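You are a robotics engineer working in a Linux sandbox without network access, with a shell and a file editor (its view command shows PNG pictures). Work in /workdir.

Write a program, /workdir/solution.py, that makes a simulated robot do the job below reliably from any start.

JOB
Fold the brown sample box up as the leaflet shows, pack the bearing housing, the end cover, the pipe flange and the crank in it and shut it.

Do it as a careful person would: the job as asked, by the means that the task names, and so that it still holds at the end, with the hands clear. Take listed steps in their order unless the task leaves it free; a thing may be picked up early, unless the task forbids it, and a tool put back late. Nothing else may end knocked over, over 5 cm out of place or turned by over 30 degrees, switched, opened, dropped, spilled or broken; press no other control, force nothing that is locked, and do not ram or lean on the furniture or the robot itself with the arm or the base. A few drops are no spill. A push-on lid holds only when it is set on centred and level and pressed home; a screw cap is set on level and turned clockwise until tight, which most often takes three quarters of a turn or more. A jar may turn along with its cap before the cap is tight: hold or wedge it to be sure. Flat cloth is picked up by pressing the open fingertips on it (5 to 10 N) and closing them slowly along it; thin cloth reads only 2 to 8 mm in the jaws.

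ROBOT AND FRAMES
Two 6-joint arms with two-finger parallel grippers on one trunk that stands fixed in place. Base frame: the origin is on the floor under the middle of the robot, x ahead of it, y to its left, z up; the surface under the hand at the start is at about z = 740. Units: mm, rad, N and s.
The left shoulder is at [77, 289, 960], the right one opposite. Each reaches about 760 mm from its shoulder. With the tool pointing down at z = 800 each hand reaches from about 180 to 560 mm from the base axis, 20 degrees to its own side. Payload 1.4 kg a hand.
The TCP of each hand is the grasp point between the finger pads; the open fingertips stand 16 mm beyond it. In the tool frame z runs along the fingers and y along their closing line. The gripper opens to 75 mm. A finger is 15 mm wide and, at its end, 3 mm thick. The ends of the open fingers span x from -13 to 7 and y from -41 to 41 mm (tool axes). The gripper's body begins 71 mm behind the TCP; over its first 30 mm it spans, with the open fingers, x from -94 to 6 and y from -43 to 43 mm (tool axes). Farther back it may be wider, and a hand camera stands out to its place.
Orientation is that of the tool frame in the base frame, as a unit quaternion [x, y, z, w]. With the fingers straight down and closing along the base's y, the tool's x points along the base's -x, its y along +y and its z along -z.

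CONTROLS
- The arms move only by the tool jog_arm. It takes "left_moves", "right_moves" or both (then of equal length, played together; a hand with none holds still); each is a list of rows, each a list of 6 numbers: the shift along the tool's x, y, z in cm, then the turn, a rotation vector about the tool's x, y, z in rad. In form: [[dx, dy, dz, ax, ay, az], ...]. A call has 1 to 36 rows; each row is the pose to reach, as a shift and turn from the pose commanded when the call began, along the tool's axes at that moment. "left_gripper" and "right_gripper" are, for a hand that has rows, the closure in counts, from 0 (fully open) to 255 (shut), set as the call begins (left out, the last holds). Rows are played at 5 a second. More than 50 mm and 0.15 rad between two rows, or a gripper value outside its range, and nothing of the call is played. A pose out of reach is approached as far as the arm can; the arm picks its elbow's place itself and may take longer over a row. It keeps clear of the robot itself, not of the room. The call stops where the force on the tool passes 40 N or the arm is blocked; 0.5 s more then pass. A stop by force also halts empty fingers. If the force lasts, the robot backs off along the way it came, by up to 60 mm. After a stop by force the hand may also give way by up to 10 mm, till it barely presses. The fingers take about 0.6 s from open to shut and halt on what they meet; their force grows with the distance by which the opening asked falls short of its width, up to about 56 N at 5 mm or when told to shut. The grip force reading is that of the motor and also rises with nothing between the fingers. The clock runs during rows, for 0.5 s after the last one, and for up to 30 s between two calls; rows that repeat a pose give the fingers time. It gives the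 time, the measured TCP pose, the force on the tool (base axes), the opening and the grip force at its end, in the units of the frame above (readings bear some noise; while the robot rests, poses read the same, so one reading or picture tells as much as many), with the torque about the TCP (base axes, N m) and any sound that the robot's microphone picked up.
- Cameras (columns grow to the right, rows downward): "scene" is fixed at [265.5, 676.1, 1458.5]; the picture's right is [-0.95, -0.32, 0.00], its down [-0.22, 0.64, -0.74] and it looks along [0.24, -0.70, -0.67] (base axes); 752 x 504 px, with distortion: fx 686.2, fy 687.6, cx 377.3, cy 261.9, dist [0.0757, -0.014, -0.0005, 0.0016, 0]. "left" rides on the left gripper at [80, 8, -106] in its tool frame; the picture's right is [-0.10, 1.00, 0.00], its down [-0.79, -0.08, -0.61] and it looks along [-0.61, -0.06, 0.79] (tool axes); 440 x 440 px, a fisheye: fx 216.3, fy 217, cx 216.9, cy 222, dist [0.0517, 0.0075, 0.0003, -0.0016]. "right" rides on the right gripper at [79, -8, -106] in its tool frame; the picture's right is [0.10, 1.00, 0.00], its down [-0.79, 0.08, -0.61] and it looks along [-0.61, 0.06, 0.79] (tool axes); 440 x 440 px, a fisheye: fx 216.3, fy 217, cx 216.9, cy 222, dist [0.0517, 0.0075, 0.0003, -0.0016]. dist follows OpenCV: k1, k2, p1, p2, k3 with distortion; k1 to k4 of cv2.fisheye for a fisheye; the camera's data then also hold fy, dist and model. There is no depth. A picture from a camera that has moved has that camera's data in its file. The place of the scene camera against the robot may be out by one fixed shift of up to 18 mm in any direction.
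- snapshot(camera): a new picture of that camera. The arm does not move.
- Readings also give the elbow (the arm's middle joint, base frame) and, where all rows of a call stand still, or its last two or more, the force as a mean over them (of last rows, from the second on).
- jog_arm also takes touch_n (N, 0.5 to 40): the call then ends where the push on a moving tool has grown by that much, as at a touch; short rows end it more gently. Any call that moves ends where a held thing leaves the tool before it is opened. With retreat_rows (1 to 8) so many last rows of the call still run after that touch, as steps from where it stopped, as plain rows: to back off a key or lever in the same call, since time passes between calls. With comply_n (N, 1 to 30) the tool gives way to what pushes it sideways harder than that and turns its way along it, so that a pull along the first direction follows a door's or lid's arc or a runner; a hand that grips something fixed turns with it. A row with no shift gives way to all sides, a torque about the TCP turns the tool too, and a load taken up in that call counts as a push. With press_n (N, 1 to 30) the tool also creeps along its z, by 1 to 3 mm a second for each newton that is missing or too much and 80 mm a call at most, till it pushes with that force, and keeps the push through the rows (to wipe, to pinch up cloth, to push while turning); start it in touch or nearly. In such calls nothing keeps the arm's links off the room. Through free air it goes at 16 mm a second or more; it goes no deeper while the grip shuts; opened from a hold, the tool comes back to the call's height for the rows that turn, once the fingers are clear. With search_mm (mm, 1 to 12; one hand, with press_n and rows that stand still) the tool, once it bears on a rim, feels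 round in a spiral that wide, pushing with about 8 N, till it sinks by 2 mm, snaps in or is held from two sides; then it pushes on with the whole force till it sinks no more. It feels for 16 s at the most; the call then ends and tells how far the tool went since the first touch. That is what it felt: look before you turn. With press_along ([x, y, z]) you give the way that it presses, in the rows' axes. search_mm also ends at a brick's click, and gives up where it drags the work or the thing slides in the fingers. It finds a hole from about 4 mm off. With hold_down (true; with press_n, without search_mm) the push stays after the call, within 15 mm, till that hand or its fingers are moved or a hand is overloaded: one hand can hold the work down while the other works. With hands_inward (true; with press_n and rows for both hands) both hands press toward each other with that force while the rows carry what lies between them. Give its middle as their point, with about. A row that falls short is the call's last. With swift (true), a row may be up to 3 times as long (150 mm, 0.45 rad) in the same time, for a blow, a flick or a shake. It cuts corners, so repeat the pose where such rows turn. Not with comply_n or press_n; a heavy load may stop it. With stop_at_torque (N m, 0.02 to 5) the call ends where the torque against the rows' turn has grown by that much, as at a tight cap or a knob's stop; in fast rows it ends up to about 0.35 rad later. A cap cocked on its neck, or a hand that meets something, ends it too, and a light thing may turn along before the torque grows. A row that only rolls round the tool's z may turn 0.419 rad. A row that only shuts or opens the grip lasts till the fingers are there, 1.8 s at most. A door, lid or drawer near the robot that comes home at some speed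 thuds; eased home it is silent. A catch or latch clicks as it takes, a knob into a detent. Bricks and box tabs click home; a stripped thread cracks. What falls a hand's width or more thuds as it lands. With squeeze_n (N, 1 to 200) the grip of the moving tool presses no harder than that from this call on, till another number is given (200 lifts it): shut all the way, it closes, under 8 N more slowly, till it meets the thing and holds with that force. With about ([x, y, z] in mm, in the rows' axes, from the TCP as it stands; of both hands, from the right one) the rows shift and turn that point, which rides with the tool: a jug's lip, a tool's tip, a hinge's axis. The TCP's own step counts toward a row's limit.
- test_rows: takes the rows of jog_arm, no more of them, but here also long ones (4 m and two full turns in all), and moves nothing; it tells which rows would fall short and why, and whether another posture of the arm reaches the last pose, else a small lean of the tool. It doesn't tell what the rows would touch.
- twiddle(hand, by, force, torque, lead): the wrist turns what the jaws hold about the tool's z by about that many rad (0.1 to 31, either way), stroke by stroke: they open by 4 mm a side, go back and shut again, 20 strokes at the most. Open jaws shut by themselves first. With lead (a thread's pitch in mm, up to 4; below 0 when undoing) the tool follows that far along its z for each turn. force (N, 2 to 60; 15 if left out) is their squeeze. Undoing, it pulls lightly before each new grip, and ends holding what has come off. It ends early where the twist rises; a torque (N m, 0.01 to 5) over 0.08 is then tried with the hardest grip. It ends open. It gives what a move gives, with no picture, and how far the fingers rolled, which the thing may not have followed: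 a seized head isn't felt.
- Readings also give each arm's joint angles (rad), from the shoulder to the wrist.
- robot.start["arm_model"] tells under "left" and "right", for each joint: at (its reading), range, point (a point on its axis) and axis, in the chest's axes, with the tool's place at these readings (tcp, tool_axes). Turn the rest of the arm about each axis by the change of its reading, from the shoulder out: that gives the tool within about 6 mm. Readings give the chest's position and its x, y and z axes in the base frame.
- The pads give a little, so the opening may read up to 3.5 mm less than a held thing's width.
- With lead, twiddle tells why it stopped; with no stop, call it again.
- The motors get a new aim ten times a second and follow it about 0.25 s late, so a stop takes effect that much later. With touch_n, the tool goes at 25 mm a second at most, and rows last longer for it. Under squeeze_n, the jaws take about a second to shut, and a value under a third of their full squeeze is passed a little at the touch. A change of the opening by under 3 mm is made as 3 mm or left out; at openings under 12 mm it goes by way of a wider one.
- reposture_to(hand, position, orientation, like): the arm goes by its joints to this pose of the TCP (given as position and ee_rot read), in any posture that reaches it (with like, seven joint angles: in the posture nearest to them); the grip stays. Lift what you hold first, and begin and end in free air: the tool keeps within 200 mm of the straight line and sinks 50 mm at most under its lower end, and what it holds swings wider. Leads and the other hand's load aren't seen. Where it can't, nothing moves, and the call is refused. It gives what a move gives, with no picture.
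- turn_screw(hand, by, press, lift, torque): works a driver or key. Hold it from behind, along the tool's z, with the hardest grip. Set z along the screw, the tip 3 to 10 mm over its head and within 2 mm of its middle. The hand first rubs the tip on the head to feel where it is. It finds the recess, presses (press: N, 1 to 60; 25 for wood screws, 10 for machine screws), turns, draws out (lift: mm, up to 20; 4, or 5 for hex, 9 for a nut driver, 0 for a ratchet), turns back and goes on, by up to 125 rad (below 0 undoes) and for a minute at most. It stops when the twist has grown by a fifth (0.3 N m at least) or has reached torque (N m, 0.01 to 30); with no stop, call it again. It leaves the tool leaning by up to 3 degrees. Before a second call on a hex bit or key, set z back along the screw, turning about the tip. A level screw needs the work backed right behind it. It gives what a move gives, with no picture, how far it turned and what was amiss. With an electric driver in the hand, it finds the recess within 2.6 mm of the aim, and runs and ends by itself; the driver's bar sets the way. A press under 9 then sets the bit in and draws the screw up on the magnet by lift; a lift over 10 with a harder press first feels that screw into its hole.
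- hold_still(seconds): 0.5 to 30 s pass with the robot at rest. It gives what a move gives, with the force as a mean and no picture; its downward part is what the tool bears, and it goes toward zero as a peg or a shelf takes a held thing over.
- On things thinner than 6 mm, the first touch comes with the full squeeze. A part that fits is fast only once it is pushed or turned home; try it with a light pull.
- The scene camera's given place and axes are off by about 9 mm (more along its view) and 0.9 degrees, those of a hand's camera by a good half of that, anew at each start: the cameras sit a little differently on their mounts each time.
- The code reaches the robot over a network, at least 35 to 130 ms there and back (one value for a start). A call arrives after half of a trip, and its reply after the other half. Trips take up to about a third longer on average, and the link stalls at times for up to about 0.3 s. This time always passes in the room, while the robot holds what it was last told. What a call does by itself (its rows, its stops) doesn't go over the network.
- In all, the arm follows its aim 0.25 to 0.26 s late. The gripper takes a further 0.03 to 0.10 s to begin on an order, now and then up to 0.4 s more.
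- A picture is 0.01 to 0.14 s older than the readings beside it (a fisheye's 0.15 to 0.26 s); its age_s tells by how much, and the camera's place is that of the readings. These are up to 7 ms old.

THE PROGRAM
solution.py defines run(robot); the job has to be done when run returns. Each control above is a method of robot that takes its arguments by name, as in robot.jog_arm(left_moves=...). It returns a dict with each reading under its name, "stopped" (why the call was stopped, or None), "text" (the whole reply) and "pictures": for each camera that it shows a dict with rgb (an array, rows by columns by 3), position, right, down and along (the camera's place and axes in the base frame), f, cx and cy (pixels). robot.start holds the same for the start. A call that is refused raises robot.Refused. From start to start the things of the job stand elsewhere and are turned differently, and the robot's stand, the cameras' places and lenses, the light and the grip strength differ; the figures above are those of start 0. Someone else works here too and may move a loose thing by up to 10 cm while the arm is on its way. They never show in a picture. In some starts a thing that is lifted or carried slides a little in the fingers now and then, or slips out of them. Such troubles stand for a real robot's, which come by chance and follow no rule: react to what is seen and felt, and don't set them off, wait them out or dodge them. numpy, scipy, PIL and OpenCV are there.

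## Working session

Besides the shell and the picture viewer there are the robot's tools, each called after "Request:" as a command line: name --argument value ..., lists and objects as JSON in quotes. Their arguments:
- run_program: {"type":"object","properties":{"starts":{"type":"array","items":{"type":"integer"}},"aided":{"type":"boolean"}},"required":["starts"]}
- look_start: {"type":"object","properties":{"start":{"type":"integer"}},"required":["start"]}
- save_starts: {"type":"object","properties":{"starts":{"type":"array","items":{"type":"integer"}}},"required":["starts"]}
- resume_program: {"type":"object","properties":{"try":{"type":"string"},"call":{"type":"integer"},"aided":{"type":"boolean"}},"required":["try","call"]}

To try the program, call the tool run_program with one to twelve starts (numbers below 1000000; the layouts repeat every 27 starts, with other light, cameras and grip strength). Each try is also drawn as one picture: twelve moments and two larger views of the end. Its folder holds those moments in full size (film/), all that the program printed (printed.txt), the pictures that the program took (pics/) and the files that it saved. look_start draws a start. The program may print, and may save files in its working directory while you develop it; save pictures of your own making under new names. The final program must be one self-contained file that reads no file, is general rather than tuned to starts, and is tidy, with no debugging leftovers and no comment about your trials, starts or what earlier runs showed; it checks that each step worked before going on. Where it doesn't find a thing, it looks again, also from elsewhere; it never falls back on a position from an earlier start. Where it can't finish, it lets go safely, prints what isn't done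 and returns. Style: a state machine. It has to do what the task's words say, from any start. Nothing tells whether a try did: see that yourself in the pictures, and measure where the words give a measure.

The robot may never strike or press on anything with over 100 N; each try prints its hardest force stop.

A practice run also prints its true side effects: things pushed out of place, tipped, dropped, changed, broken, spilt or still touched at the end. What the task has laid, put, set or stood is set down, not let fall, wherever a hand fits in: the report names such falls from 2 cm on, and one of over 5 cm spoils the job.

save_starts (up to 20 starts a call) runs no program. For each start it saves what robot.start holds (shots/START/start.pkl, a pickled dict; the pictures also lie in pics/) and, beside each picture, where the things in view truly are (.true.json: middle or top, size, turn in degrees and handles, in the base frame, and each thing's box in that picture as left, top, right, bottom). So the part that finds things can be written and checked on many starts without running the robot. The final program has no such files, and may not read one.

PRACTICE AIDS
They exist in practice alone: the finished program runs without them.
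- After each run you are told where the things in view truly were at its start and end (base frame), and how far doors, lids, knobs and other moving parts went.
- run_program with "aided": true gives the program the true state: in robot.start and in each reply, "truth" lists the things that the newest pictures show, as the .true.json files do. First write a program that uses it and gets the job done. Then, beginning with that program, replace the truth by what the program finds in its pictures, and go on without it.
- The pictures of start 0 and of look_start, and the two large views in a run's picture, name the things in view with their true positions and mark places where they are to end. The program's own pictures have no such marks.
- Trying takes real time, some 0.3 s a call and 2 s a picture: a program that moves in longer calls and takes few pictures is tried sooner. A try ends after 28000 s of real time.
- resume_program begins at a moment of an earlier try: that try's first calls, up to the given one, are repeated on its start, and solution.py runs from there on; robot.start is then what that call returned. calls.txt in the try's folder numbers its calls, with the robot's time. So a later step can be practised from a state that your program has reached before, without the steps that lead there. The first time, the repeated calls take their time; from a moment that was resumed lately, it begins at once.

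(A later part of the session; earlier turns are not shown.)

```bash
cd /workdir; cat src/c_ops.py
```

```text
# ---------------------------------------------------------------- folding

FRONT = ("front wall", "wall top", "inner wall")
LOCKED = dict(zip(FRONT + ("left front ear", "right front ear"), (89, 80, 99, 90, 90)))


def across(frame, point, lean, way, offset=TIP):
    """The tool closing across a crease, with its offset at a point of the crease's frame.

    A positive lean turns it the way the panel folds. With way 1 the tool's y points to the parent panel."""
    r = rot_y(lean) @ pointing_down(90 * way)
    return frame @ pose(np.asarray(point, float) - r @ offset, r)


def fingertip(way, opening, back=0.0):
    """The inner edge of a finger's end (way 1: the finger on the tool's +y), or of its pad further back."""
    return vec(0, way * opening / 2, TIP[2] - back)


def best_way(hand, frame, points):
    """Which way round the hand gets more easily to these (point, lean) pairs."""
    return max((1, -1), key=lambda way: hand.ease([across(frame, p, lean, way) for p, lean in points]))


def touching(point, r):
    """The tool with these axes and the end of its shut fingers at a point."""
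    return pose(point - r @ TIP, r)


def pinning(hand, point, toward, lean=-8.0):
    """The shut fingers on a point, their flat side toward the other hand's work and leaning away from it."""
    frame = pose(point, rot_z(heading(toward)))
    return across(frame, (0, 0, 0), lean, best_way(hand, frame, [((0, 0, 0), lean)]))


class Folder:
    """What the hands do to the box. Each move notes what it should have changed, for the next look."""

    def __init__(self, rig):
        self.rig = rig
        self.box = None
        self.hoped = {}

    def hold(self, hand, target, force=22.0):
        """Pins the card to the table with the shut fingers."""
        self.rig.approach(hand, shifted(target, (0, 0, 20)), grip={hand: 0})
        self.rig.move({hand: [target, hand.pressing(target, vec(0, 0, -force))]}, step=14)

    def let_go(self, hand):
        """Takes the weight off pressing fingers, then lifts them."""
        self.rig.move({hand: [hand.pose, shifted(hand.pose, (0, 0, 50))]}, step=20)

    def lift(self, hand, name, roll=34.0):
        """Pinches a flat panel between its edge and its crease and tips it up."""
        rig, frame = self.rig, self.box.hinge(name)
        width = PANELS[name].width * cosd(self.box.angles[name])

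        def ease(along, way):
            return hand.ease([across(frame, (4, along, 0), lean, way, fingertip(way, width)) for lean in (0, roll)])

        along, way = max(itertools.product((0, -25, 25, -50, 50), (1, -1)), key=lambda choice: min(ease(*choice), 0.3))
        heel, level, wide = vec(4, along, CARD / 2), -4.0, width + 11

        def at(lean, opening, force, rise=0.0):
            finger = fingertip(way, opening)
            return hand.pressing(across(frame, heel + (0, 0, rise), lean, way, finger), vec(0, 0, -force), finger)

        self.hoped = {name: self.box.angles[name] / 2 + 14}
        rig.approach(hand, at(level, wide, 0, 25), grip={hand: wide}, squeeze_n=200)
        for tries_left in (2, 1, 0):
            rig.move({hand: [at(level, wide, 0, 4), at(level, wide, 2), at(level, wide, 14)]}, step=10)
            rig.move({hand: at(level, wide - 8, 14)}, grip={hand: 10}, rest=2, squeeze_n=8)
            excess = hand.width - width
            REP(hand, 'touched')
            if -2.5 < excess < 3 or not tries_left:
                break
            rig.move({hand: [at(level, wide, 2), at(level, wide, 0, 6)]}, step=12, grip={hand: wide}, squeeze_n=200)
            heel[0] -= np.clip(excess, -5, 5) if hand.width > 20 else 4
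        heel[0] = apply(inverse(frame) @ hand.pose, fingertip(way, hand.width))[0]
        rig.move({hand: at(level, hand.width, 22)}, step=12)
        rig.move({hand: hand.aim}, squeeze_n=13, rest=1)
        pinched = hand.width
        REP(hand, 'pinched')
        rig.move({hand: at(2, pinched, 22)}, step=45)
        rig.move({hand: [at(18, pinched, 21), at(roll, pinched, 17)]}, step=45, turn_step=4.5, squeeze_n=18)
        rig.call("hold_still", seconds=3)
        REP(hand, 'rolled')
        rig.move({hand: at(roll - 4, pinched, 5)}, step=20, grip={hand: pinched + 4}, squeeze_n=200)
        rig.move({hand: [at(roll - 10, wide, 3), at(roll / 2, wide, 0, 8), at(0, wide, 0, 40)]}, grip={hand: wide})

    def follow(self, hand, stations, point, stride=8, most=5.0):
        """Leads a point of the tool through (pose, force) stations, pushing harder where it lags.

        Returns the index of the station that it got to."""
        track = np.array([apply(target, point) for target, _ in stations])
        forward = unit(np.gradient(track, axis=0))
        last = len(stations) - 1
        done, extra, tries = 0, 0.0, 0
        for _ in range(2 * last // stride + 3):
            goal = min(done + stride, last)
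            path = []
            for i in np.linspace(done, goal, 4)[1:].round().astype(int):
                friction = np.clip(3 * forward[i], -1, 1) * (0.6, 0.6, 1.5)
                path.append(hand.pressing(stations[i][0], stations[i][1] + friction + extra * forward[i], point))
            self.rig.move({hand: path}, step=12)
            done = int(np.argmin(np.linalg.norm(track - apply(hand.pose, point), axis=1)))
            lag = (track[goal] - apply(hand.pose, point)) @ forward[goal]
            extra = float(np.clip(extra + 0.2 * lag, -2, most))
            tries += goal == last
            if done >= last - 1 or tries == 4:
                break
        REP(hand, f'follow {done}/{last} extra {extra:.1f}', point)
        return done

    def sweep(self, hand, name, stages, lean=(-30.0, -30.0), crush=False, ease_out=False):
        """Gets a finger behind a panel that stands off the table and pushes it through these stages.

        To crush is to press the panel right over afterwards, so that it stays upright when let go."""
        rig, box = self.rig, self.box
        chain, opening = list(stages[-1]), 24.0
        frame = box.hinge(chain[0])
        local, axes = inverse(frame), frame[:3, :3]
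        width = PANELS[name].width
        begin = np.array([box.angles[k] for k in chain])
        keys = np.array([begin] + [v for v in ([s[k] for k in chain] for s in stages) if sum(v) > begin.sum()])
        slopes = keys.sum(1)
        edge = apply(local @ box.leaf(name), (-width, 0, -CARD / 2))
        depth = float(np.clip((edge[2] + CARD / 2 - 0.5) / cosd(lean[0]), 2, 9))
        last = apply(local @ box.bent(stages[-1]).leaf(name), (-width, 0, 0))
        way = best_way(hand, frame, [(edge, lean[0]), (last, lean[1])])
        finger = fingertip(-way, opening)

        def contact(angles):
            """The tool's pose and the force that it takes."""
            bent, slope = box.bent(dict(zip(chain, angles))), sum(angles)
            tilt = np.interp(slope, (100, max(slopes[-1], 101)), lean)
            on_edge = slope < 90 + tilt
            point = apply(local @ bent.leaf(name), (-width + (0 if on_edge else depth), 0, -CARD / 2))
            arms = np.array([point - (local @ bent.hinge(k))[:3, 3] for k in chain])
            moments = [crease_moment(a) * PANELS[k].length for k, a in zip(chain, angles)]
            push = np.linalg.lstsq(np.c_[arms[:, 2], -arms[:, 0]], moments, rcond=0.1)[0]
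            force = vec(push[0], 0, push[1]) + np.interp(slope, (25, 60), (4, 0)) * vec(cosd(slope), 0, -sind(slope))
            return across(frame, point, tilt, way, fingertip(-way, opening, depth * on_edge)), axes @ force

        self.hoped = dict(zip(chain, springback(vec(165) if crush else keys[-1])))
        states = [[np.interp(s, slopes, k) for k in keys.T] for s in np.arange(slopes[0], slopes[-1] + 1.5, 3)]
        stations = [contact(angles) for angles in states]
        first = stations[0][0]
        outside = shifted(first, -10 * axes[:, 0])
        rig.travel({hand: shifted(outside, (0, 0, 25))}, grip={hand: opening})
        rig.move({hand: [hand.pressing(outside, vec(0, 0, -1.5), finger),
                         hand.pressing(first, axes @ vec(4 * (slopes[0] < 45), 0, -0.5), finger)]}, step=10)
        peak = np.array(states[self.follow(hand, stations, finger)])
        if crush:
            peak = vec(157)
            for force in np.arange(17, 33, 3):
                rig.move({hand: hand.pressing(hand.pose, axes @ vec(0.35, 0, -0.94) * force, finger)}, step=6)
                x, _, z = apply(local @ hand.pose, finger)
                if heading((-x, z)) % 360 > peak[0] and force > 22:
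                    break
        rig.call("hold_still", seconds=4)
        REP(hand, f'peak {peak}', finger)
        path = []
        for s in np.linspace(0.2, 1, 5):
            target, force = contact(peak + s * (springback(peak) - 6 - peak))
            path.append(hand.pressing(target, force * (1 - s), finger))
        if ease_out:
            inner = fingertip(way, opening)
            path += [across(frame, (6, 0, 27), -10, way, inner),
                     hand.pressing(across(frame, (-9, 0, 26), -15, way, inner), axes @ vec(-2.2, 0, 0), inner)]
            rig.move({hand: path}, step=12, rest=2)
            path = [across(frame, (5, 0, 28), -10, way, inner)]
            rig.move({hand: path + [shifted(path[-1], (0, 0, 35))]}, step=15)
        else:
            rig.move({hand: path + [shifted(path[-1], axes @ vec(-12, 0, 35))]}, step=15)

    def ear_paths(self, box, name, peak=138.0):
        """Ways for the shut fingers to sweep an ear of a raised side in, each as (pose, force) stations.

        The tips lead, low down, and rise as they go; else they would tip the side in and jam the ear on the card."""
        angles = np.arange(box.angles[name] - 18, peak + 2, 5)
        leaves = [box.bent({name: a}).leaf(name) for a in angles]
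        top, side = np.sign(leaves[0][2, 1]), box.hinge(PANELS[name].parent)
        for turned, lean in itertools.product((90, 75, 105, 60, 120, 135), (18, 8)):
            r = turn(side[:3, 1], -lean) @ pointing_down(heading(side[:, 0]) + top * turned)
            stations = []
            for leaf, angle in zip(leaves, angles):
                normal = unit(leaf[:3, 2] * (1, 1, 0))
                seen = r.T @ normal
                bulk = max(7.5 * seen[0], -15 * seen[0]) + 4 * abs(seen[1])
                point = apply(leaf, (-38, 0, -CARD / 2)) - bulk * normal
                point[2] = TABLE + np.interp(angle, (-30, 90), (11, 24))
                stations.append((touching(point, r), normal * 0.9 * crease_moment(angle - box.angles[name])))
            yield stations

    def plan_ear(self, box, name):
        """The hand that tucks an ear in, its stations and where the other hand holds the box; None if out of reach."""
        options = []
        far = -np.sign(PANELS[name].hinge[0, 3])
        for hand, stations in itertools.product(self.rig.hands.values(), self.ear_paths(box, name)):
            other, path = self.rig.other(hand), [t for t, _ in stations[::-7] + stations[:1]]
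            ease = min(hand.ease(path), hand.ease([shifted(t, (0, 0, 35)) for t in path[1:]]) + 0.04)
            for x, y in ((70, 0), (70, 50), (70, -50), (0, 70), (40, 135), (0, 135)) if ease > 0.08 else ():
                point = box.point(far * x, y, CARD)
                pin = pinning(other, point, path[0][:3, 3] - point)
                room = min(min(clearance(pin, t) - 22, hand.sign * (t[1, 3] - point[1]) - 60) for t in path)
                least = min(ease, other.ease([pin]), 0.08 + room / 150)
                options.append((min(least, 0.2) + room / 1e5 - len(options) / 5e3, hand, stations, pin))
        best = max(options, key=lambda option: option[0], default=(0,))
        return best[1:] if best[0] > 0.08 else None

    def tuck_ear(self, name, hand, stations, pin):
        rig, other = self.rig, self.rig.other(hand)
        self.hoped = {name: 84}
        P('      facing', heading((inverse(self.box.place) @ stations[0][0])[:, 0]), heading(stations[0][0][:, 0]), apply(inverse(self.box.place) @ pin, TIP))
        self.hold(other, pin)
        side = PANELS[name].parent
        if self.box.angles[side] > 87:
            frame, r = self.box.hinge(side), stations[0][0][:3, :3]
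            along = np.clip(apply(inverse(frame), stations[0][0][:3, 3])[1], -35, 35)
            inside, against = (touching(apply(frame, (x, along, 28)), r) for x in (24, 4))
            rig.travel({hand: inside}, grip={hand: 0}, height=70)
            rig.move({hand: [hand.pressing(against, -1.5 * frame[:3, 0])] * 2 + [inside]}, step=8)
            self.hoped[side] = 84
        rig.travel({hand: shifted(stations[0][0], (0, 0, 35))}, grip={hand: 0}, height=70)
        rig.move({hand: stations[0][0]}, step=12)
        done = self.follow(hand, stations, TIP, stride=7, most=1.5)
        rig.call("hold_still", seconds=4)
        back = [t for t, _ in stations[max(done - 15, 0):done + 1:3]][::-1]
        rig.move({hand: back + [shifted(back[-1], (0, 0, 35))]}, step=15)
        self.let_go(other)

    def seat_ears(self, hand):
        """Presses the front ears down on the base, so that the wall's top can pass over them."""
        for side in SIDES:
            box = self.box.bent({side + " side": 90, side + " front ear": 86})
            leaf = box.leaf(side + " front ear")
            top = apply(leaf, (-24, 0, 0)) * (1, 1, 0) + (0, 0, TABLE + 37)
            targets = [touching(top, pointing_down(heading(leaf[:, 2]) + a)) for a in (0, 180, 30, -30, 150, -150)]
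            target = max(targets, key=lambda t: min(hand.ease([t, shifted(t, (0, 0, 25))]), 0.15))
            self.rig.approach(hand, shifted(target, (0, 0, 20)), grip={hand: 0}, height=75)
            self.rig.move({hand: [target, hand.pressing(target, vec(0, 0, -5))]}, step=8, rest=2)
            REP(hand, 'seated')
            self.rig.move({hand: [target, shifted(target, (0, 0, 25))]}, step=15)

    def curl(self, hand):
        """Pushes the raised inner wall over from close to its crease; else the crease below it would stay flat."""
        rig, box = self.rig, self.box
        frame = box.hinge("front wall")
        keys = np.array([[box.angles[name] for name in FRONT], (90, 8, 34), (90, 22, 45), (90, 88, 45)])
        slopes = np.maximum.accumulate(keys.sum(1))
        way = best_way(hand, frame, [((-30, 0, 52), -30), ((18, 0, 30), -5)])
        finger = fingertip(-way, 27)
        stations = []
        for slope in np.arange(slopes[0], slopes[-1], 4):
            leaf = box.bent({name: np.interp(slope, slopes, k) for name, k in zip(FRONT, keys.T)}).leaf("inner wall")
            point = apply(inverse(frame) @ leaf, (-16, 0, -CARD / 2))
            force = np.interp(slope, (110, 132, 152), (2.5, 4.5, 9)) * vec(sind(slope - 24), 0, cosd(slope - 24))
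            lean = np.interp(slope, (100, 220), (-30, -5))
            stations.append((across(frame, point, lean, way, finger), frame[:3, :3] @ force))
        self.hoped = dict(zip(FRONT, (52, 50, 25)))
        outside = shifted(stations[0][0], -6 * frame[:3, 0])
        rig.travel({hand: outside @ pose((0, 0, -35))}, grip={hand: 27})
        rig.move({hand: outside}, step=12)
        self.follow(hand, stations, finger, stride=5, most=4)
        rig.call("hold_still", seconds=4)
        REP(hand, 'curled', finger)
        back = [hand.pressing(target, share * force, finger)
                for (target, force), share in zip(stations[::-5], (0.7, 0.45, 0.25, 0.1))]
        rig.move({hand: back + [shifted(back[-1], frame[:3, :3] @ vec(-20, 0, 45))]}, step=15)

    def roll_in(self, hand):
        """One finger rights the front wall while the other turns the inner wall down; both press its tabs home."""
        rig, box = self.rig, self.box
        frame = box.hinge("front wall")
        axes = frame[:3, :3]
        begin = apply(inverse(frame) @ box.leaf("inner wall"), (-18, 0, 0))[0] - 45
        way = best_way(hand, frame, [((begin, 0, 24), -45), ((0, 0, 5), 0)])
        outer = fingertip(-way, 42)
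        stations = [(across(frame, (x, 0, 24), -45, way, outer), axes[:, 0] * np.interp(x, (-45, -22, -7), (0, 3, 6)))
                    for x in np.arange(begin, -6, 2.5)]
        self.hoped = {name: LOCKED[name] for name in FRONT}
        rig.travel({hand: shifted(stations[0][0], (0, 0, 25))}, grip={hand: 42})
        rig.move({hand: stations[0][0]}, step=12)
        self.follow(hand, stations, outer, most=2)
        for height, lean, opening, inward, down in ((25, -32, 38, 5, 3), (24, -17, 34, 3.5, 5), (18, -7, 30, 2, 6),
                                                    (10, -3, 25, 1, 6), (4, -3, 25, 0.5, 8), (5, -3, 25, 0.5, 3)):
            target = across(frame, (-2, 0, height), lean, way, fingertip(-way, opening))
            rig.move({hand: hand.pressing(target, axes @ vec(inward, 0, -down))}, step=10, grip={hand: opening},
                     squeeze_n=200)
            REP(hand, f'shut {opening}', fingertip(-way, opening))
        astride = across(frame, (3.6, 0, 5), 0, way)
        rig.move({hand: hand.pressing(astride, axes @ vec(0.5, 0, -1))}, step=8, grip={hand: 0})
        rig.move({hand: hand.pressing(astride, vec(0, 0, -22))}, step=8, squeeze_n=14, rest=2)
        REP(hand, 'pressed')
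        rig.move({hand: astride}, step=12)
        rig.move({hand: astride}, grip={hand: 60}, squeeze_n=200, rest=1)
        rig.move({hand: shifted(astride, (0, 0, 60))})

    def drag(self, places):
        """Slides the flat blank under the fingertips through as many of these places as the hands can.

        Two shut hands are the first choice; where only one gets to the blank, it works with spread fingers."""
        rig, box = self.rig, self.box
        moves = [place @ inverse(box.place) for place in places]
        choices = []
        for along in range(-40, 171, 30):
            middle = box.point(0, along, CARD)
            for slant in (-20, 0, 20):
                choices.append({hand: [touching(apply(m, middle + rot_z(slant) @ vec(0, 85 * hand.sign, 0)),
                                                pointing_down(175 * hand.sign)) for m in moves]
                                for hand in rig.hands.values()})
            for hand in rig.hands.values():
                choices.append({hand: [m @ touching(middle, pointing_down(160 * hand.sign)) for m in moves]})

        def length(paths):
            for i, tips in enumerate(zip(*paths.values())):
                if np.ptp([t[0, 3] for t in tips]) > 70 or any(
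                        h.ease([t, shifted(t, (0, 0, 25))]) < 0.06 or t[0, 3] < 260 for h, t in zip(paths, tips)):
                    return i
            return len(places)

        def worth(paths):
            count = length(paths)
            xs = [[t[0, 3] for t in path[:count]] for path in paths.values()]
            if count < 3:
                return -np.inf
            return count + min(np.min(xs) - 345, 0) / 8 - np.ptp(xs, axis=0).mean() / 300 + 10 * len(paths)

        paths = max(choices, key=worth)
        count = length(paths)
        P('   drag', count, [p[0][:2, 3] for p in paths.values()])
        if count < 3:
            raise Trouble("the hands can't slide the blank from where it lies")
        if len(paths) == 1:
            (hand, tips), = paths.items()
            rig.approach(hand, shifted(tips[0], (0, 0, 20)), clear_of=tips[count - 1], grip={hand: 60})
        else:
            rig.travel({h: shifted(p[0], (0, 0, 20)) for h, p in paths.items()}, grip=dict.fromkeys(paths, 0))
        self.box = Box(places[count - 1], box.angles)
        down, lasts = vec(0, 0, -5), {hand: tips[count - 1] for hand, tips in paths.items()}
        pulls = {h: 2.5 * unit(np.gradient([t[:3, 3] for t in p[:count]], axis=0) + 1e-6) for h, p in paths.items()}
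        rig.move({h: [p[0], h.pressing(p[0], down)] + [h.pressing(t, down + pull) for t, pull in zip(p, pulls[h])]
                  for h, p in paths.items()}, step=12)
        for _ in range(2):
            P('      lag', [apply(t, TIP) - apply(h.pose, TIP) for h, t in lasts.items()], [h.push() for h in lasts])
            rig.move({h: shifted(h.aim, (apply(t, TIP) - apply(h.pose, TIP)) * (1, 1, 0)) for h, t in lasts.items()},
                     step=8)
        P('      lag', [apply(t, TIP) - apply(h.pose, TIP) for h, t in lasts.items()], [h.push() for h in lasts])
        rig.move({h: [h.pose, shifted(h.pose, (0, 0, 30))] for h in lasts}, step=12)

    def carry(self, places):
        """Takes the box by a standing side and slides it through as many of these places as one grasp allows."""
        rig, box = self.rig, self.box
        options, sides = [], [side for side in SIDES if box.angles[side + " side"] > 45]
        for lean, along, hand, side, way in itertools.product((0, -20), (0, -35, 35), rig.hands.values(), sides, (1, -1)):
            wall = box.bent({side + " side": 91} if box.angles[side + " front ear"] > 45 else {}).leaf(side + " side")
            grasp = inverse(box.place) @ across(wall, (-24, along, 0), -90, way)
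            grasp = touching(apply(grasp, TIP), grasp[:3, :3] @ rot_y(lean))
            path = list(itertools.takewhile(lambda t: hand.ease([t, t @ pose((0, 0, -35))]) > 0.1,
                                            (p @ grasp for p in places)))
            options.append((hand, path))
        hand, path = max(options, key=lambda option: len(option[1]))
        P('   carry', hand.name, len(path))
        if len(path) < 2:
            raise Trouble("no hand can slide the box from where it stands")
        inmost = min(path, key=lambda t: hand.sign * t[1, 3])
        rig.approach(hand, path[0] @ pose((0, 0, -30)), clear_of=inmost, grip={hand: 30}, squeeze_n=200)
        rig.move({hand: path[0]}, step=12)
        rig.move({hand: path[0]}, grip={hand: 0}, squeeze_n=20, rest=3)
        self.box = Box(places[len(path) - 1], box.angles)
        rig.move({hand: path}, step=20)
        rig.move({hand: path[-1]}, grip={hand: 26}, squeeze_n=200)
        rig.move({hand: path[-1] @ pose((0, 0, -30))}, step=15)

    def raise_lid(self, hand, name):
        """Takes the lid by a wing and swings it upright, so that the back wall stays raised."""
        rig, box, other = self.rig, self.box, self.rig.other(hand)
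        axes = box.place[:3, :3]
        slopes = np.arange(box.angles["back wall"], 90, 6)
        path = []
        for slope in slopes:
            wing = box.bent({"back wall": slope, "lid": slope / 7, name: 68}).frame(name)
            closing = -hand.sign * wing[:3, 2]
            sideways = unit(np.cross(closing, axes @ rot_x(-slope / 8) @ vec(0, 0, -1)))
            r = np.transpose([sideways, closing, np.cross(sideways, closing)])
            path.append(touching(apply(wing, (108 * hand.sign, 222, CARD / 2)) + r @ vec(3, 0, 5), r))
        pin = touching(box.point(-45 * hand.sign, -20, CARD),
                       axes @ rot_y(-18 * hand.sign) @ rot_x(-4) @ pointing_down(90 + 90 * hand.sign))
        rig.approach(other, shifted(pin, (0, 0, 50)), grip={other: 0})
        rig.move({other: [pin, other.pressing(pin, vec(0, 0, -22))]}, step=14)
        outward = axes[:, 0] * hand.sign
        self.hoped = {"back wall": 34, "lid": 0}
        rig.travel({hand: shifted(path[0], 3 * outward) @ pose((0, 0, -35))}, grip={hand: 30}, squeeze_n=200)
        rig.move({hand: shifted(path[0], 3 * outward)}, step=12)
        rig.move({hand: path[0]}, grip={hand: 0}, squeeze_n=22, rest=4)
        rig.move({hand: path[0]}, squeeze_n=12, rest=2)
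        REP(hand, 'gripped')
        rig.move({hand: path}, step=10)
        rig.call("hold_still", seconds=3)
        REP(hand, 'pulled')
        down = [t for t, slope in zip(path, slopes) if slope > 32][::-1]
        rig.move({hand: down}, step=20)
        REP(hand, 'lowered')
        free = shifted(down[-1], 8 * outward)
        rig.move({hand: free}, grip={hand: 36}, squeeze_n=200)
        rig.move({hand: shifted(free, 10 * outward + (0, 0, 45))}, step=15)
        self.let_go(other)

    def lower_lid(self):
        """Presses both wings in and leads the lid down between the hands, till the wings are inside."""
        rig, box = self.rig, self.box
        begin = vec(box.angles["back wall"], box.angles["lid"])
        keys = np.array([begin, (max(begin[0] + 1, 90), max(begin[1], 10)), (91, 76)])
        slopes = keys.sum(1)
        wings = {rig.left: "right wing", rig.right: "left wing"}

        def contact(hand, slope, fold=90.0, force=0.0, away=0.0):
            back, lid = (np.interp(slope, slopes, k) for k in keys.T)
            bent = box.bent({"back wall": back, "lid": lid, wings[hand]: fold})
            inward = box.place[:3, 0] * -hand.sign
            point = apply(bent.frame(wings[hand]), (hand.sign * 109, 218, 0)) - away * inward
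            finger = fingertip(-hand.sign, 6) - (3, 0, 0)
            target = across(pose(point, rot_z(heading(inward) - 5 * hand.sign)), (0, 0, 0), -20, -hand.sign, finger)
            weight = np.interp(slope, (70, 90, 130, 160), (-1, 3, 3, 2)) if force else 0
            return hand.pressing(target, force * inward - vec(0, 0, weight), finger)

        first, last = slopes[0], slopes[-1]
        self.hoped = {"back wall": 90, "lid": 60, "left wing": 86, "right wing": 86}
        rig.travel({h: shifted(contact(h, first, 45, away=14), (0, 0, 30)) for h in wings},
                   grip=dict.fromkeys(wings, 0))
        rig.move({h: [contact(h, first, 45, away=14), contact(h, first, 55, 1), contact(h, first, 90, 6.5)]
                  for h in wings}, step=10, rest=2)
        for slopes_now in np.linspace(first, last, 25)[1:].reshape(-1, 3):
            rig.move({h: [contact(h, s, 90, 6.5) for s in slopes_now] for h in wings}, step=12)
            REP(rig.left, f'slope {slopes_now[-1]:.0f}')
        rig.move({h: [contact(h, last, away=6), shifted(contact(h, last, away=15), (0, 0, 60))] for h in wings}, step=15)

    def press_lid(self, hand):
        """Pushes the lid home along its arc with the shut fingers."""
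        rig, box = self.rig, self.box
        r = pointing_down(170 * hand.sign)
        path = [touching(apply(box.bent({"lid": a}).frame("lid"), (25 * hand.sign, 228, 0)), r)
                for a in np.linspace(min(box.angles["lid"], 80) - 8, 90, 7)]
        self.hoped = {"back wall": 90, "lid": 91}
        rig.approach(hand, shifted(path[0], (0, 0, 10)), grip={hand: 0})
        rig.move({hand: [hand.pressing(t, vec(0, 0, -f)) for t, f in zip(path, np.linspace(0, 4, len(path)))]}, step=8)
        rig.move({hand: hand.pressing(path[-1], vec(0, 0, -9))}, step=8)
        rig.call("hold_still", seconds=4)
        REP(hand, 'lid pressed')
        self.let_go(hand)
```

```bash
cd /workdir; cat src/h_job.py; cat src/x_dev.py
```

```text
# ---------------------------------------------------------------- moving the parts

GRASP_HEIGHT = 19.5                                 # where the pads take a boss
SLOTS = ((44, 32), (44, -26), (-44, -26), (-44, 32))


def clear_of_leaflet(tool, limit):
    """Whether the gripper's body stays short of what stands at the back of the table."""
    return all(x < limit - 10 or abs(y) > 330 for x, y, _ in apply(tool, BODY))


def grasps(part, place, hand):
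    """Poses of the tool on a part's boss, the upright ones first."""
    boss = apply(place, part.boss) + (0, 0, GRASP_HEIGHT)
    inward = heading(hand.chain.shoulder - boss)
    for lean, spread in ((0, 90), (15, 45), (-15, 75), (30, 15), (-26, 90), (42, 15), (52, 0), (-35, 90)):
        axes = [pointing_down(inward + a) @ rot_y(-lean) for a in range(-spread, spread + 1, 15)]
        yield [pose(boss - r @ vec(-2, 0, 9), r) for r in axes]


class Packer:
    def __init__(self, rig, eyes):
        self.rig, self.eyes = rig, eyes

    def plan(self, hand, part, place, goals, rise):
        """The easiest (grasp, release, goal) that takes the part to one of these places."""
        for poses in grasps(part, place, hand):
            options = []
            for grasp in poses:
                ease = hand.ease([grasp, shifted(grasp, (0, 0, rise))])
                if ease > 0.08 and clear_of_leaflet(grasp, self.eyes.limit):
                    for goal in goals:
                        release = goal @ inverse(place) @ grasp
                        askew = abs(wrap(heading(release[:, 0]) - 160 * hand.sign))
                        if askew < 70:
                            least = min(ease, hand.ease([release, shifted(release, (0, 0, rise))]), 0.3)
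                            options.append((least - askew / 1000, least, grasp, release, goal))
            best = max(options, key=lambda option: option[0], default=None)
            if best and best[1] > 0.08:
                return best[2:]
        raise Trouble(f"the {hand.name} hand can't move the {part.name}")

    def move(self, hand, part, place, goals, over=0.0):
        """Takes a part by its boss to one of the goals, low over the table and then over a wall that high."""
        rig = self.rig
        grasp, release, goal = self.plan(hand, part, place, goals, max(over, 30) + 8)
        rig.approach(hand, shifted(grasp, (0, 0, 30)), clear_of=release, grip={hand: 62}, squeeze_n=200)
        for _ in range(3):
            rig.move({hand: grasp}, step=12, rest=1, grip={hand: 62}, squeeze_n=200)
            rig.move({hand: grasp}, grip={hand: 0}, squeeze_n=25, rest=4)
            width = hand.width
            if width < part.diameter + 4:
                break
            rig.move({hand: grasp}, grip={hand: 62}, squeeze_n=200)
            grasp, release = (shifted(t, (0, 0, 4)) for t in (grasp, release))
        P('   grasp', part.name, width)
        if abs(width - part.diameter + 2) > 6:
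            raise Trouble(f"the {part.name} isn't in the fingers")
        hand.load = part
        rig.move({hand: shifted(grasp, (0, 0, 34))}, step=15)
        path, height = [], apply(grasp, TIP)[2] - TABLE + 32
        if over:
            gate = shifted(release, (0, 125 * hand.sign, 0))
            rig.travel({hand: shifted(gate, (0, 0, 32))}, height=height)
            path = [shifted(gate, (0, 0, over + 7)), shifted(release, (0, 0, over + 5))]
        else:
            rig.travel({hand: shifted(release, (0, 0, 32))}, height=height)
        rig.move({hand: path + [shifted(release, (0, 0, 8)), shifted(release, (0, 0, -4))]}, step=14, rest=1)
        if hand.width < width - 6:
            raise Trouble(f"the {part.name} has slipped out")
        hand.load = None
        rig.move({hand: hand.aim}, grip={hand: width + 14}, squeeze_n=200)
        rig.move({hand: shifted(release, (0, 0, 60))}, step=15)
        return goal


# ---------------------------------------------------------------- the job

def station(x, y, yaw):
    return pose((x, y, TABLE), rot_z(yaw))


RAISED = 9.5                                        # how high an edge must stand for a finger to get behind it
FOLDING = ("sides", "ears", "front", "flap", "wings", "back")
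EAR_STATIONS = (station(415, 0, -90), station(415, 0, 90), station(404, -105, 0), station(412, -90, 20),
                station(390, -90, -20))


class Job:
    """The state machine. Each state looks, makes one move if its step isn't done, and names the next state."""

    STEPS = {"survey": ("finding the blank", 4), "clear": ("making room", 12), "lay_out": ("laying the blank out", 18),
             "sides": ("raising the sides", 22), "ears": ("tucking the ears in", 18),
             "front": ("rolling the front wall in", 22), "flap": ("creasing the flap", 14),
             "wings": ("creasing the wings", 28), "back": ("raising the back wall", 8),
             "pack": ("packing the parts", 20), "shut": ("shutting the lid", 10)}

    def __init__(self, robot):
        self.rig = Rig(robot)
        self.eyes, self.folder = Eyes(self.rig), Folder(self.rig)
        self.packer = Packer(self.rig, self.eyes)
        self.state, self.passes = "survey", dict.fromkeys(self.STEPS, 0)
        self.places, self.packed = {}, {}
        self.seen, self.snags = False, 0

    def run(self):
        while self.state:
            self.passes[self.state] += 1
            if self.passes[self.state] > self.STEPS[self.state][1]:
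                left = list(self.STEPS)[list(self.STEPS).index(self.state):]
                print("Not done:", ", ".join(self.STEPS[state][0] for state in left))
                break
            self.step()
        self.attempt(self.withdraw)

    def step(self):
        following = self.attempt(getattr(self, self.state))
        if following is False or self.rig.adrift:
            self.attempt(self.recover)
        if following in (False, self.state):
            self.seen = False
        else:
            self.state = following
        self.snags = self.snags + 1 if following is False else 0
        if self.snags % 3 == 2 and self.state in FOLDING and self.attempt(self.jostle) is False:
            self.attempt(self.recover)

    def attempt(self, action):
        try:
            return action()
        except (Trouble, self.rig.robot.Refused) as trouble:
            print(f"{self.state}: {trouble}")
            P('  TROUBLE', self.state, trouble)
            return False

    def recover(self):
        """Sets down or lets go of what the hands hold, and lifts them clear."""
        rig = self.rig
        for hand in rig.hands.values():
            if hand.load and hand.width > 15:
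                rig.move({hand: shifted(hand.pose, (0, 0, TABLE + 8 - apply(hand.pose, TIP)[2]))}, step=10)
            hand.load = None
            opening = hand.width + 14 if hand.width > 1 else 0
            rig.move({hand: hand.pose}, grip={hand: opening}, squeeze_n=200)
            q = hand.above(hand.pose, max(rig.headroom, apply(hand.pose, TIP)[2] - TABLE + 30))
            if q is not None:
                rig.move({hand: hand.true_pose(q)}, step=20)
        if rig.adrift:
            rig.anchor()

    def withdraw(self):
        self.rig.travel({hand: hand.stance(300, 300, 170) for hand in self.rig.hands.values()})

    def look(self, focus=0.0):
        """The box, seen anew if anything was done since the last look; focus is the y in it to look at."""
        folder = self.folder
        if not self.seen:
            folder.box = self.eyes.look(folder.box, folder.hoped, focus)
            folder.hoped, self.seen = {}, True
            self.rig.headroom = max(100.0, folder.box.extent()[2] - TABLE + 30)
        return folder.box

    def nearer_hand(self, point):
        return self.rig.left if point[1] > self.folder.box.place[1, 3] else self.rig.right

    def bring(self, target, slack, pivot=(0, 0)):
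        """Slides the box toward a station; True if it was there already."""
        box, middle = self.folder.box, pose((*pivot, 0))
        distance, angle = gap(box.place @ middle, target @ middle)
        if distance < slack[0] and angle < slack[1]:
            return True
        slide = self.folder.carry if box.angles["left side"] > 45 else self.folder.drag
        slide(box.glide(target, pivot, max(self.eyes.limit - 18, Box(target, box.angles).extent()[0])))
        return False

    def jostle(self):
        """Slides the box a little, so that a move that keeps failing is tried in another posture."""
        place = self.look().place
        self.bring(shifted(place, (14 * np.sign(380 - place[0, 3]), 0, 0)), (0, 0))
        self.seen = False

    def fold(self, hand, name, pin, stages, **manner):
        """Tips a flat panel up; once its edge stands clear, pins the card (x, y, lean) and sweeps the panel on."""
        folder, box = self.folder, self.folder.box
        if box.edge_height(name) <= RAISED:
            folder.lift(hand, name)
        else:
            other, (x, y, lean) = self.rig.other(hand), pin
            folder.hold(other, pinning(other, box.point(x, y, CARD), -box.hinge(list(stages[-1])[0])[:3, 0], lean))
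            folder.sweep(hand, name, stages, **manner)
            folder.let_go(other)

    def survey(self):
        self.rig.anchor()
        self.folder.box = self.eyes.calibrate(self.eyes.find_blank())
        self.eyes.feel(self.folder.box)
        return "clear"

    def fetch(self, part, goals, over=0.0):
        """Has a close look at a part and moves it; goals gives the places open to a hand."""
        place = self.places.pop(part)
        hand = self.rig.left if place[1, 3] > 0 else self.rig.right
        seen = self.eyes.close_look(hand, part, place)
        if seen is None:
            raise Trouble(f"the {part.name} isn't where it was")
        self.places[part] = seen
        if gap(seen, place)[0] > 30:
            raise Trouble(f"the {part.name} has been moved")
        del self.places[part]
        return self.packer.move(hand, part, seen, goals(hand), over)

    def clear(self):
        """Sets the parts aside that lie where the box will be slid and turned."""
        if len(self.places) < len(PARTS):
            self.places = self.eyes.find_parts(PARTS)
        part = next((p for p in self.places if abs(self.places[p][1, 3]) < 350 or self.places[p][0, 3] > 540), None)
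        if part is None:
            return "lay_out"

        def spots(hand):
            def room(spot):
                others = (np.linalg.norm(place[:2, 3] - spot) for place in self.places.values())
                return min([100, *others]) - spot[0] / 50 - abs(spot[1]) / 50
            best = max((vec(x, y * hand.sign) for x in range(380, 501, 20) for y in range(390, 471, 20)), key=room)
            return [station(*best, yaw) for yaw in range(0, 360, 45)]

        self.places[part] = self.fetch(part, spots)
        return "clear"

    def lay_out(self):
        """Slides the blank to where each hand reaches one of its sides."""
        box, limit = self.look(65), self.eyes.limit
        away = limit > 650 and wrap(heading(box.place[:, 0])) < 10
        target = station(min(375, limit - 320), 0, -90) if away else station(min(425, limit - 190), 0, 90)
        if not self.bring(target, (18, 9), (0, 65)):
            return "lay_out"
        self.eyes.feel(box)
        self.seen = False
        return "sides"

    def sides(self):
        box = self.look()
        for side in SIDES:
            name = side + " side"
            if box.angles[name] < 74:
                hand = self.nearer_hand(box.hinge(name)[:3, 3])
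                self.fold(hand, name, (72 if side == "left" else -72, 0, -8), [{name: 138}], crush=True, ease_out=True)
                if self.folder.hoped[name] > 45:
                    self.folder.hoped = {name: 84, side + " front ear": -42, side + " back ear": -42}
                return "sides"
        return "ears"

    def front_station(self):
        return self.bring(station(380, -105, 0), (18, 6))

    def ears(self):
        folder, ears = self.folder, [name for name in PANELS if "ear" in name]
        folder.hoped = {name: folder.box.angles[name] for name in ears} | folder.hoped
        box = self.look()
        out = [name for name in ears if box.angles[name] < 66]
        if not out:
            return "front" if self.front_station() else "ears"
        for name in out:
            plan = folder.plan_ear(box, name)
            if plan:
                folder.tuck_ear(name, *plan)
                return "ears"
        for target in sorted(EAR_STATIONS, key=lambda target: gap(box.place, target)[1]):
            there = Box(target, box.angles)
            if there.extent()[0] < self.eyes.limit and folder.plan_ear(there, out[0]):
                if not self.bring(target, (5, 2)):
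                    return "ears"
        raise Trouble(f"the {out[0]} is out of reach")

    def front(self):
        box, rig, folder = self.look(-40), self.rig, self.folder
        if not self.front_station():
            return "front"
        wall, top, inner = (box.angles[name] for name in FRONT)
        if wall > 80 and top + inner > 160:
            folder.box = box.bent(LOCKED)
            return "flap"
        if wall < 30:
            if box.edge_height("inner wall") > RAISED and wall < 20:
                folder.seat_ears(rig.right)
            stages = [dict(zip(FRONT, angles)) for angles in ((45, 10, 28), (88, 10, 32))]
            self.fold(rig.right, "inner wall", (0, 50, -20), stages, lean=(-30, -24))
        else:
            folder.hold(rig.left, pinning(rig.left, box.point(0, 50, CARD), -box.place[:3, 1], -20), 26)
            (folder.curl if top + inner < 50 else folder.roll_in)(rig.right)
            folder.let_go(rig.left)
        return "front"

    def flap(self):
        box = self.look(200)
        if box.angles["flap"] > 92:
            return "wings"
        if self.front_station():
            self.fold(self.rig.left, "flap", (0, 138, -8), [{"flap": 138}], crush=True)
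        return "flap"

    def lid_station(self, slack):
        place = station(min(350, self.eyes.limit - 285), 5, 85) @ pose((0, -187, 0))
        return self.bring(place, slack, (0, 187))

    def wings(self):
        box = self.look(170)
        if not self.lid_station((15, 6)):
            return "wings"
        for hand, name in ((self.rig.left, "right wing"), (self.rig.right, "left wing")):
            if box.angles[name] < 46:
                self.fold(hand, name, (-68 * hand.sign, 190, -8), [{name: 105 if box.angles[name] < 35 else 115}])
                return "wings"
        return "back"

    def back(self):
        box = self.look(130)
        if box.angles["back wall"] > 23:
            return "pack"
        if self.lid_station((22, 9)):
            self.folder.raise_lid(self.rig.left, "right wing")
        return "back"

    def pack(self):
        box = self.look(30)
        for part, place in list(self.packed.items()):
            if not self.eyes.saw_metal(apply(box.place @ place, part.boss + (0, 0, BOSS))):
                del self.packed[part]
        if not self.bring(station(412, 0, 90), (14, 5)):
            return "pack"
        loose = [part for part in PARTS if part not in self.packed]
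        if not loose:
            return "shut"
        if any(part not in self.places for part in loose):
            self.places = self.eyes.find_parts(loose)
        if not self.places:
            raise Trouble(f"the {loose[0].name} isn't to be seen")
        part = min(self.places, key=lambda part: gap(self.places[part], box.place)[0])
        within = inverse(box.place) @ self.places[part]
        free = [slot for slot in SLOTS if all(np.linalg.norm(p[:2, 3] - slot) > 30 for p in self.packed.values())]

        def spots(hand):
            slot = max(free, key=lambda slot: slot[0] * hand.sign)
            turns = range(0, 360, 30 if part.period == 120 else min(part.period, 180))
            return [box.place @ pose((*slot, CARD), rot_z(yaw)) for yaw in turns]

        if any(np.linalg.norm(within[:2, 3] - slot) < 9 for slot in free):
            del self.places[part]
        else:
            inside = np.all(np.abs(within[:2, 3]) < (96, 76))
            within = inverse(box.place) @ self.fetch(part, spots, over=0 if inside else 41)
        self.packed[part] = within
        return "pack"

    def shut(self):
        box = self.look(30)
        slope = box.angles["back wall"] + box.angles["lid"]
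        if slope > 176:
            return None
        if slope < 125:
            self.folder.lower_lid()
        else:
            self.folder.press_lid(self.rig.left)
        return "shut"


def run(robot):
    Job(robot).run()

import pickle, traceback, time, glob, copy
np.set_printoptions(precision=1,suppress=True,linewidth=220)
LOG=[];VIEWS=[];OUT=open('dbg.txt','w');G={};T0=time.time()
def P(*a,**k): print(*a,file=OUT,**k);OUT.flush()
_call=Rig.call
def tname(n): return n.replace('brown sample box','').replace('lid wing','wing').replace('lid flap','flap').strip() or 'box'
def call(self,control,**k):
    G['g']=self;err=None
    try: r=_call(self,control,**k)
    except Stopped as e: err=e;r=G['reply']
    except Exception as e:
        P('   REFUSED',control,str(e)[:300]);raise
    self.truth=getattr(self,'truth',{})
    if 'truth' in r:
        self.fresh={tname(t['name']):t for t in r['truth']};self.truth.update(self.fresh)
    if 'clock' in r: self.last=r
    if r.get('stopped'): P('   STOP',len(LOG)+1,r['stopped'][:200])
    for key,v in r.items():
        if ('sound' in key or 'heard' in key or 'microphone' in key) and v: P('   SOUND',key,v)
    LOG.append(dict(name=control,args=k,r={a:b for a,b in r.items() if a!='pictures'},q={h.name:h.q.copy() for h in self.hands.values()},sent={h.name:h.sent_q.copy() for h in self.hands.values()},travel={h.name:h.travel.copy() for h in self.hands.values()}))
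    if err: raise err
    return r
Rig.call=call
_play=Rig.play
def play(self,rows,options):
    _play(self,rows,options);LOG[-1]['sent']={h.name:h.sent_q.copy() for h in self.hands.values()}
Rig.play=play
_read=Hand.read
def _rd(self,reply): G['reply']=reply;_read(self,reply)
Hand.read=_rd
_vinit=View.__init__
def vinit(self,picture,hand):
    _vinit(self,picture,hand);g=G['g']
    pic=dict(picture);pic['rgb']=cv2.imencode('.png',np.ascontiguousarray(picture['rgb']))[1]
    VIEWS.append(dict(call=len(LOG),pic=pic,hand=hand.name,state={k:copy.deepcopy(v) for k,v in hand.__dict__.items() if k not in('chain','load')},truth=copy.deepcopy(g.truth),fresh=copy.deepcopy(getattr(g,'fresh',{})),tag=G.get('tag')))
View.__init__=vinit
SHORT={'left side':'LS','right side':'RS','left front ear':'LF','right front ear':'RF','left back ear':'LB','right back ear':'RB','front wall':'F','wall top':'T','inner wall':'I','back wall':'B','lid':'L','left wing':'LW','right wing':'RW','flap':'FL'}
def truebox(truth,fresh):
    b=truth['box'];A=[(0,0)];Bp=[b['centre'][:2]]
    for n,p in PANELS.items():
        if n in fresh and p.parent=='base': A.append(p.hinge[:2,3]);Bp.append(fresh[n]['pivot'][:2])
    A,Bp=np.array(A,float),np.array(Bp,float);yaw=b['yaw']
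    if len(A)>2:
        a,c=A-A.mean(0),Bp-Bp.mean(0);yaw=np.degrees(np.arctan2((a[:,0]*c[:,1]-a[:,1]*c[:,0]).sum(),(a*c).sum()))
    r=rot_z(yaw);o=Bp.mean(0)-r[:2,:2]@A.mean(0)
    return Box(pose((*o,740),r),{n:truth[n]['now'] for n in SHORT if n in truth})
def save():
    pickle.dump(LOG,open('log.pkl','wb'));pickle.dump(VIEWS,open('views.pkl','wb'))
    pickle.dump(STATES,open('states.pkl','wb'))
STATES={};MODE=dict(fix=False,stop=None,resume=None)
def REP(hand,tag,point=TIP):
    j=G.get('job');b=j.folder.box if j else None
    p=apply(hand.pose,point);f=hand.push(point)
    if b is not None: p=apply(inverse(b.place),p);f=b.place[:3,:3].T@f
    P('     ',len(LOG)+G.get('base',0),hand.name[0],tag,p,'F',f,'w',round(hand.width,1))
def fmt(b): return f'({b.place[0,3]:.0f},{b.place[1,3]:.0f},{heading(b.place[:,0]):.1f}) '+' '.join(f'{SHORT[n]}{b.angles[n]:.0f}' for n in SHORT if abs(b.angles[n])>1.5)
_measure=measure
def measure(box,hoped,views,wide):
    t=time.process_time();r=_measure(box,hoped,views,wide)
    VIEWS[-1].setdefault('measure',[]).append(dict(place=box.place,angles=box.angles,hoped=dict(hoped),wide=wide,n=len(views),out=(r[0].place,r[0].angles,r[1])))
    P(f'    measure wide={wide} share {r[1]:.2f} {time.process_time()-t:.1f}s');return r
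_look=Eyes.look
def look(self,box,hoped,focus):
    g=self.rig
    try: seen=_look(self,box,hoped,focus)
    except Trouble as e:
        if not(MODE['fix'] and 'box' in g.truth and 'made out' in str(e)): raise
        seen=None
    if seen: P('    seen',fmt(seen))
    if 'box' in g.truth:
        t=truebox(g.truth,g.fresh);j=G['job']
        if seen and not any(v>5 for v in t.angles.values()): j.gauge=seen.place@inverse(t.place)
        t.place=getattr(j,'gauge',np.eye(4))@t.place;P('    true',fmt(t))
        if seen:
            d={SHORT[n]:round(seen.angles[n]-t.angles[n]) for n in SHORT if abs(seen.angles[n]-t.angles[n])>7 and n not in FRONT[1:]}
            e=gap(seen.place,t.place)
            if d or e[0]>4 or e[1]>1.5: P('    OFF',d,np.round(e,1))
        if MODE['fix']:
            if not seen or e[0]>12 or e[1]>4: P('    FIXED ALL');return t
            big={n:t.angles[n] for n in SHORT if abs(seen.angles[n]-t.angles[n])>9}
            if big: P('    FIXED',list(big));seen=seen.bent(big)
    return seen
Eyes.look=look
_cal=Eyes.calibrate
def cal(self,box):
    P('    rough',fmt(box));r=_cal(self,box);P('    cal',fmt(r),'limit',self.limit)
    if 'box' in self.rig.truth: P('    true',fmt(truebox(self.rig.truth,self.rig.fresh)))
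    return r
Eyes.calibrate=cal
_cl=Eyes.close_look
def cl(self,hand,part,place):
    r=_cl(self,hand,part,place);t=self.rig.truth.get(part.name)
    P('    part',part.name,'far',place[:2,3],'close',None if r is None else (r[:2,3],round(heading(r[:,0]))),'true',t and (t['centre'],t['yaw']));return r
Eyes.close_look=cl
def freeze(j):
    return copy.deepcopy(dict(clock=getattr(j.rig,'last',{}).get('clock',0),state=j.state,passes=j.passes,places={p.name:v for p,v in j.places.items()},packed={p.name:v for p,v in j.packed.items()},seen=j.seen,
        box=j.folder.box and (j.folder.box.place,j.folder.box.angles),hoped=j.folder.hoped,limit=j.eyes.limit,headroom=j.rig.headroom,truth=getattr(j.rig,'truth',{}),
        hands={n:{k:v for k,v in h.__dict__.items() if k not in('chain','load')} for n,h in j.rig.hands.items()},
        extra={k:v for k,v in j.__dict__.items() if k not in('rig','eyes','folder','packer','state','passes','places','packed','seen')},
        start={k:v for k,v in G['start'].items() if k!='pictures'}))
def thaw(robot,s):
    class R: start=s['start']
    j=Job(R);j.rig.robot=robot;by={p.name:p for p in PARTS};G['start']=s['start']
    j.state,j.seen=s['state'],s['seen'];j.passes.update(s['passes']);j.passes[j.state]-=1
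    j.places={by[k]:v for k,v in s['places'].items()};j.packed={by[k]:v for k,v in s['packed'].items()}
    j.folder.box=s['box'] and Box(*s['box']);j.folder.hoped=s['hoped'];j.eyes.limit=s['limit'];j.rig.headroom=s['headroom'];j.rig.truth=s['truth']
    for n,h in j.rig.hands.items(): h.__dict__.update(s['hands'][n])
    j.__dict__.update(s['extra']);return j
class Halt(Exception): pass
_step=Job.step
def step(self):
    n=len(LOG)+G.get('base',0);G['tag']=self.state;STATES.setdefault(n,freeze(self))
    if MODE['stop'] and MODE['stop'](self): raise Halt()
    P(f"{n} t={getattr(self.rig,'last',{}).get('clock',0):.0f} {self.state} #{self.passes[self.state]}");_step(self);save()
Job.step=step
for _n in('lift','seat_ears','sweep','curl','tuck_ear','roll_in','raise_lid','lower_lid','press_lid'):
    def _w(f,n):
        def w(self,*a,**k):
            P('   >',n,*[x.name if isinstance(x,Hand) else x for x in a if isinstance(x,(Hand,str))]);return f(self,*a,**k)
        return w
    setattr(Folder,_n,_w(getattr(Folder,_n),_n))
def run(robot):
    if MODE['resume']:
        q=np.array(robot.start['left_joint angles']+robot.start['right_joint angles']);q=q[[0,1,3,4,5,6,7,8,10,11,12,13]]
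        C=[(np.abs(np.r_[s['hands']['left']['q'],s['hands']['right']['q']]-q).max()+1e-3*abs(s.get('clock',robot.start['clock'])-robot.start['clock']),d,n,s) for d,n in MODE['resume'] for s in [pickle.load(open(f'/workdir/runs/{d}/states.pkl','rb'))[n]]]
        e,d,n,s=min(C,key=lambda c:c[0]);P('resume',d,n,round(e,3));G['base']=n;j=thaw(robot,s)
    else: G['start']=robot.start;j=Job(robot)
    G['job']=j
    try: MODE.get('main',Job.run)(j)
    except Halt: P('halted')
    except Exception: P(traceback.format_exc());print(traceback.format_exc()[-300:])
    P('END',j.state,list(j.passes.values()),'calls',len(LOG),'clock',j.rig.last['clock'],'real',round(time.time()-T0));save()
```

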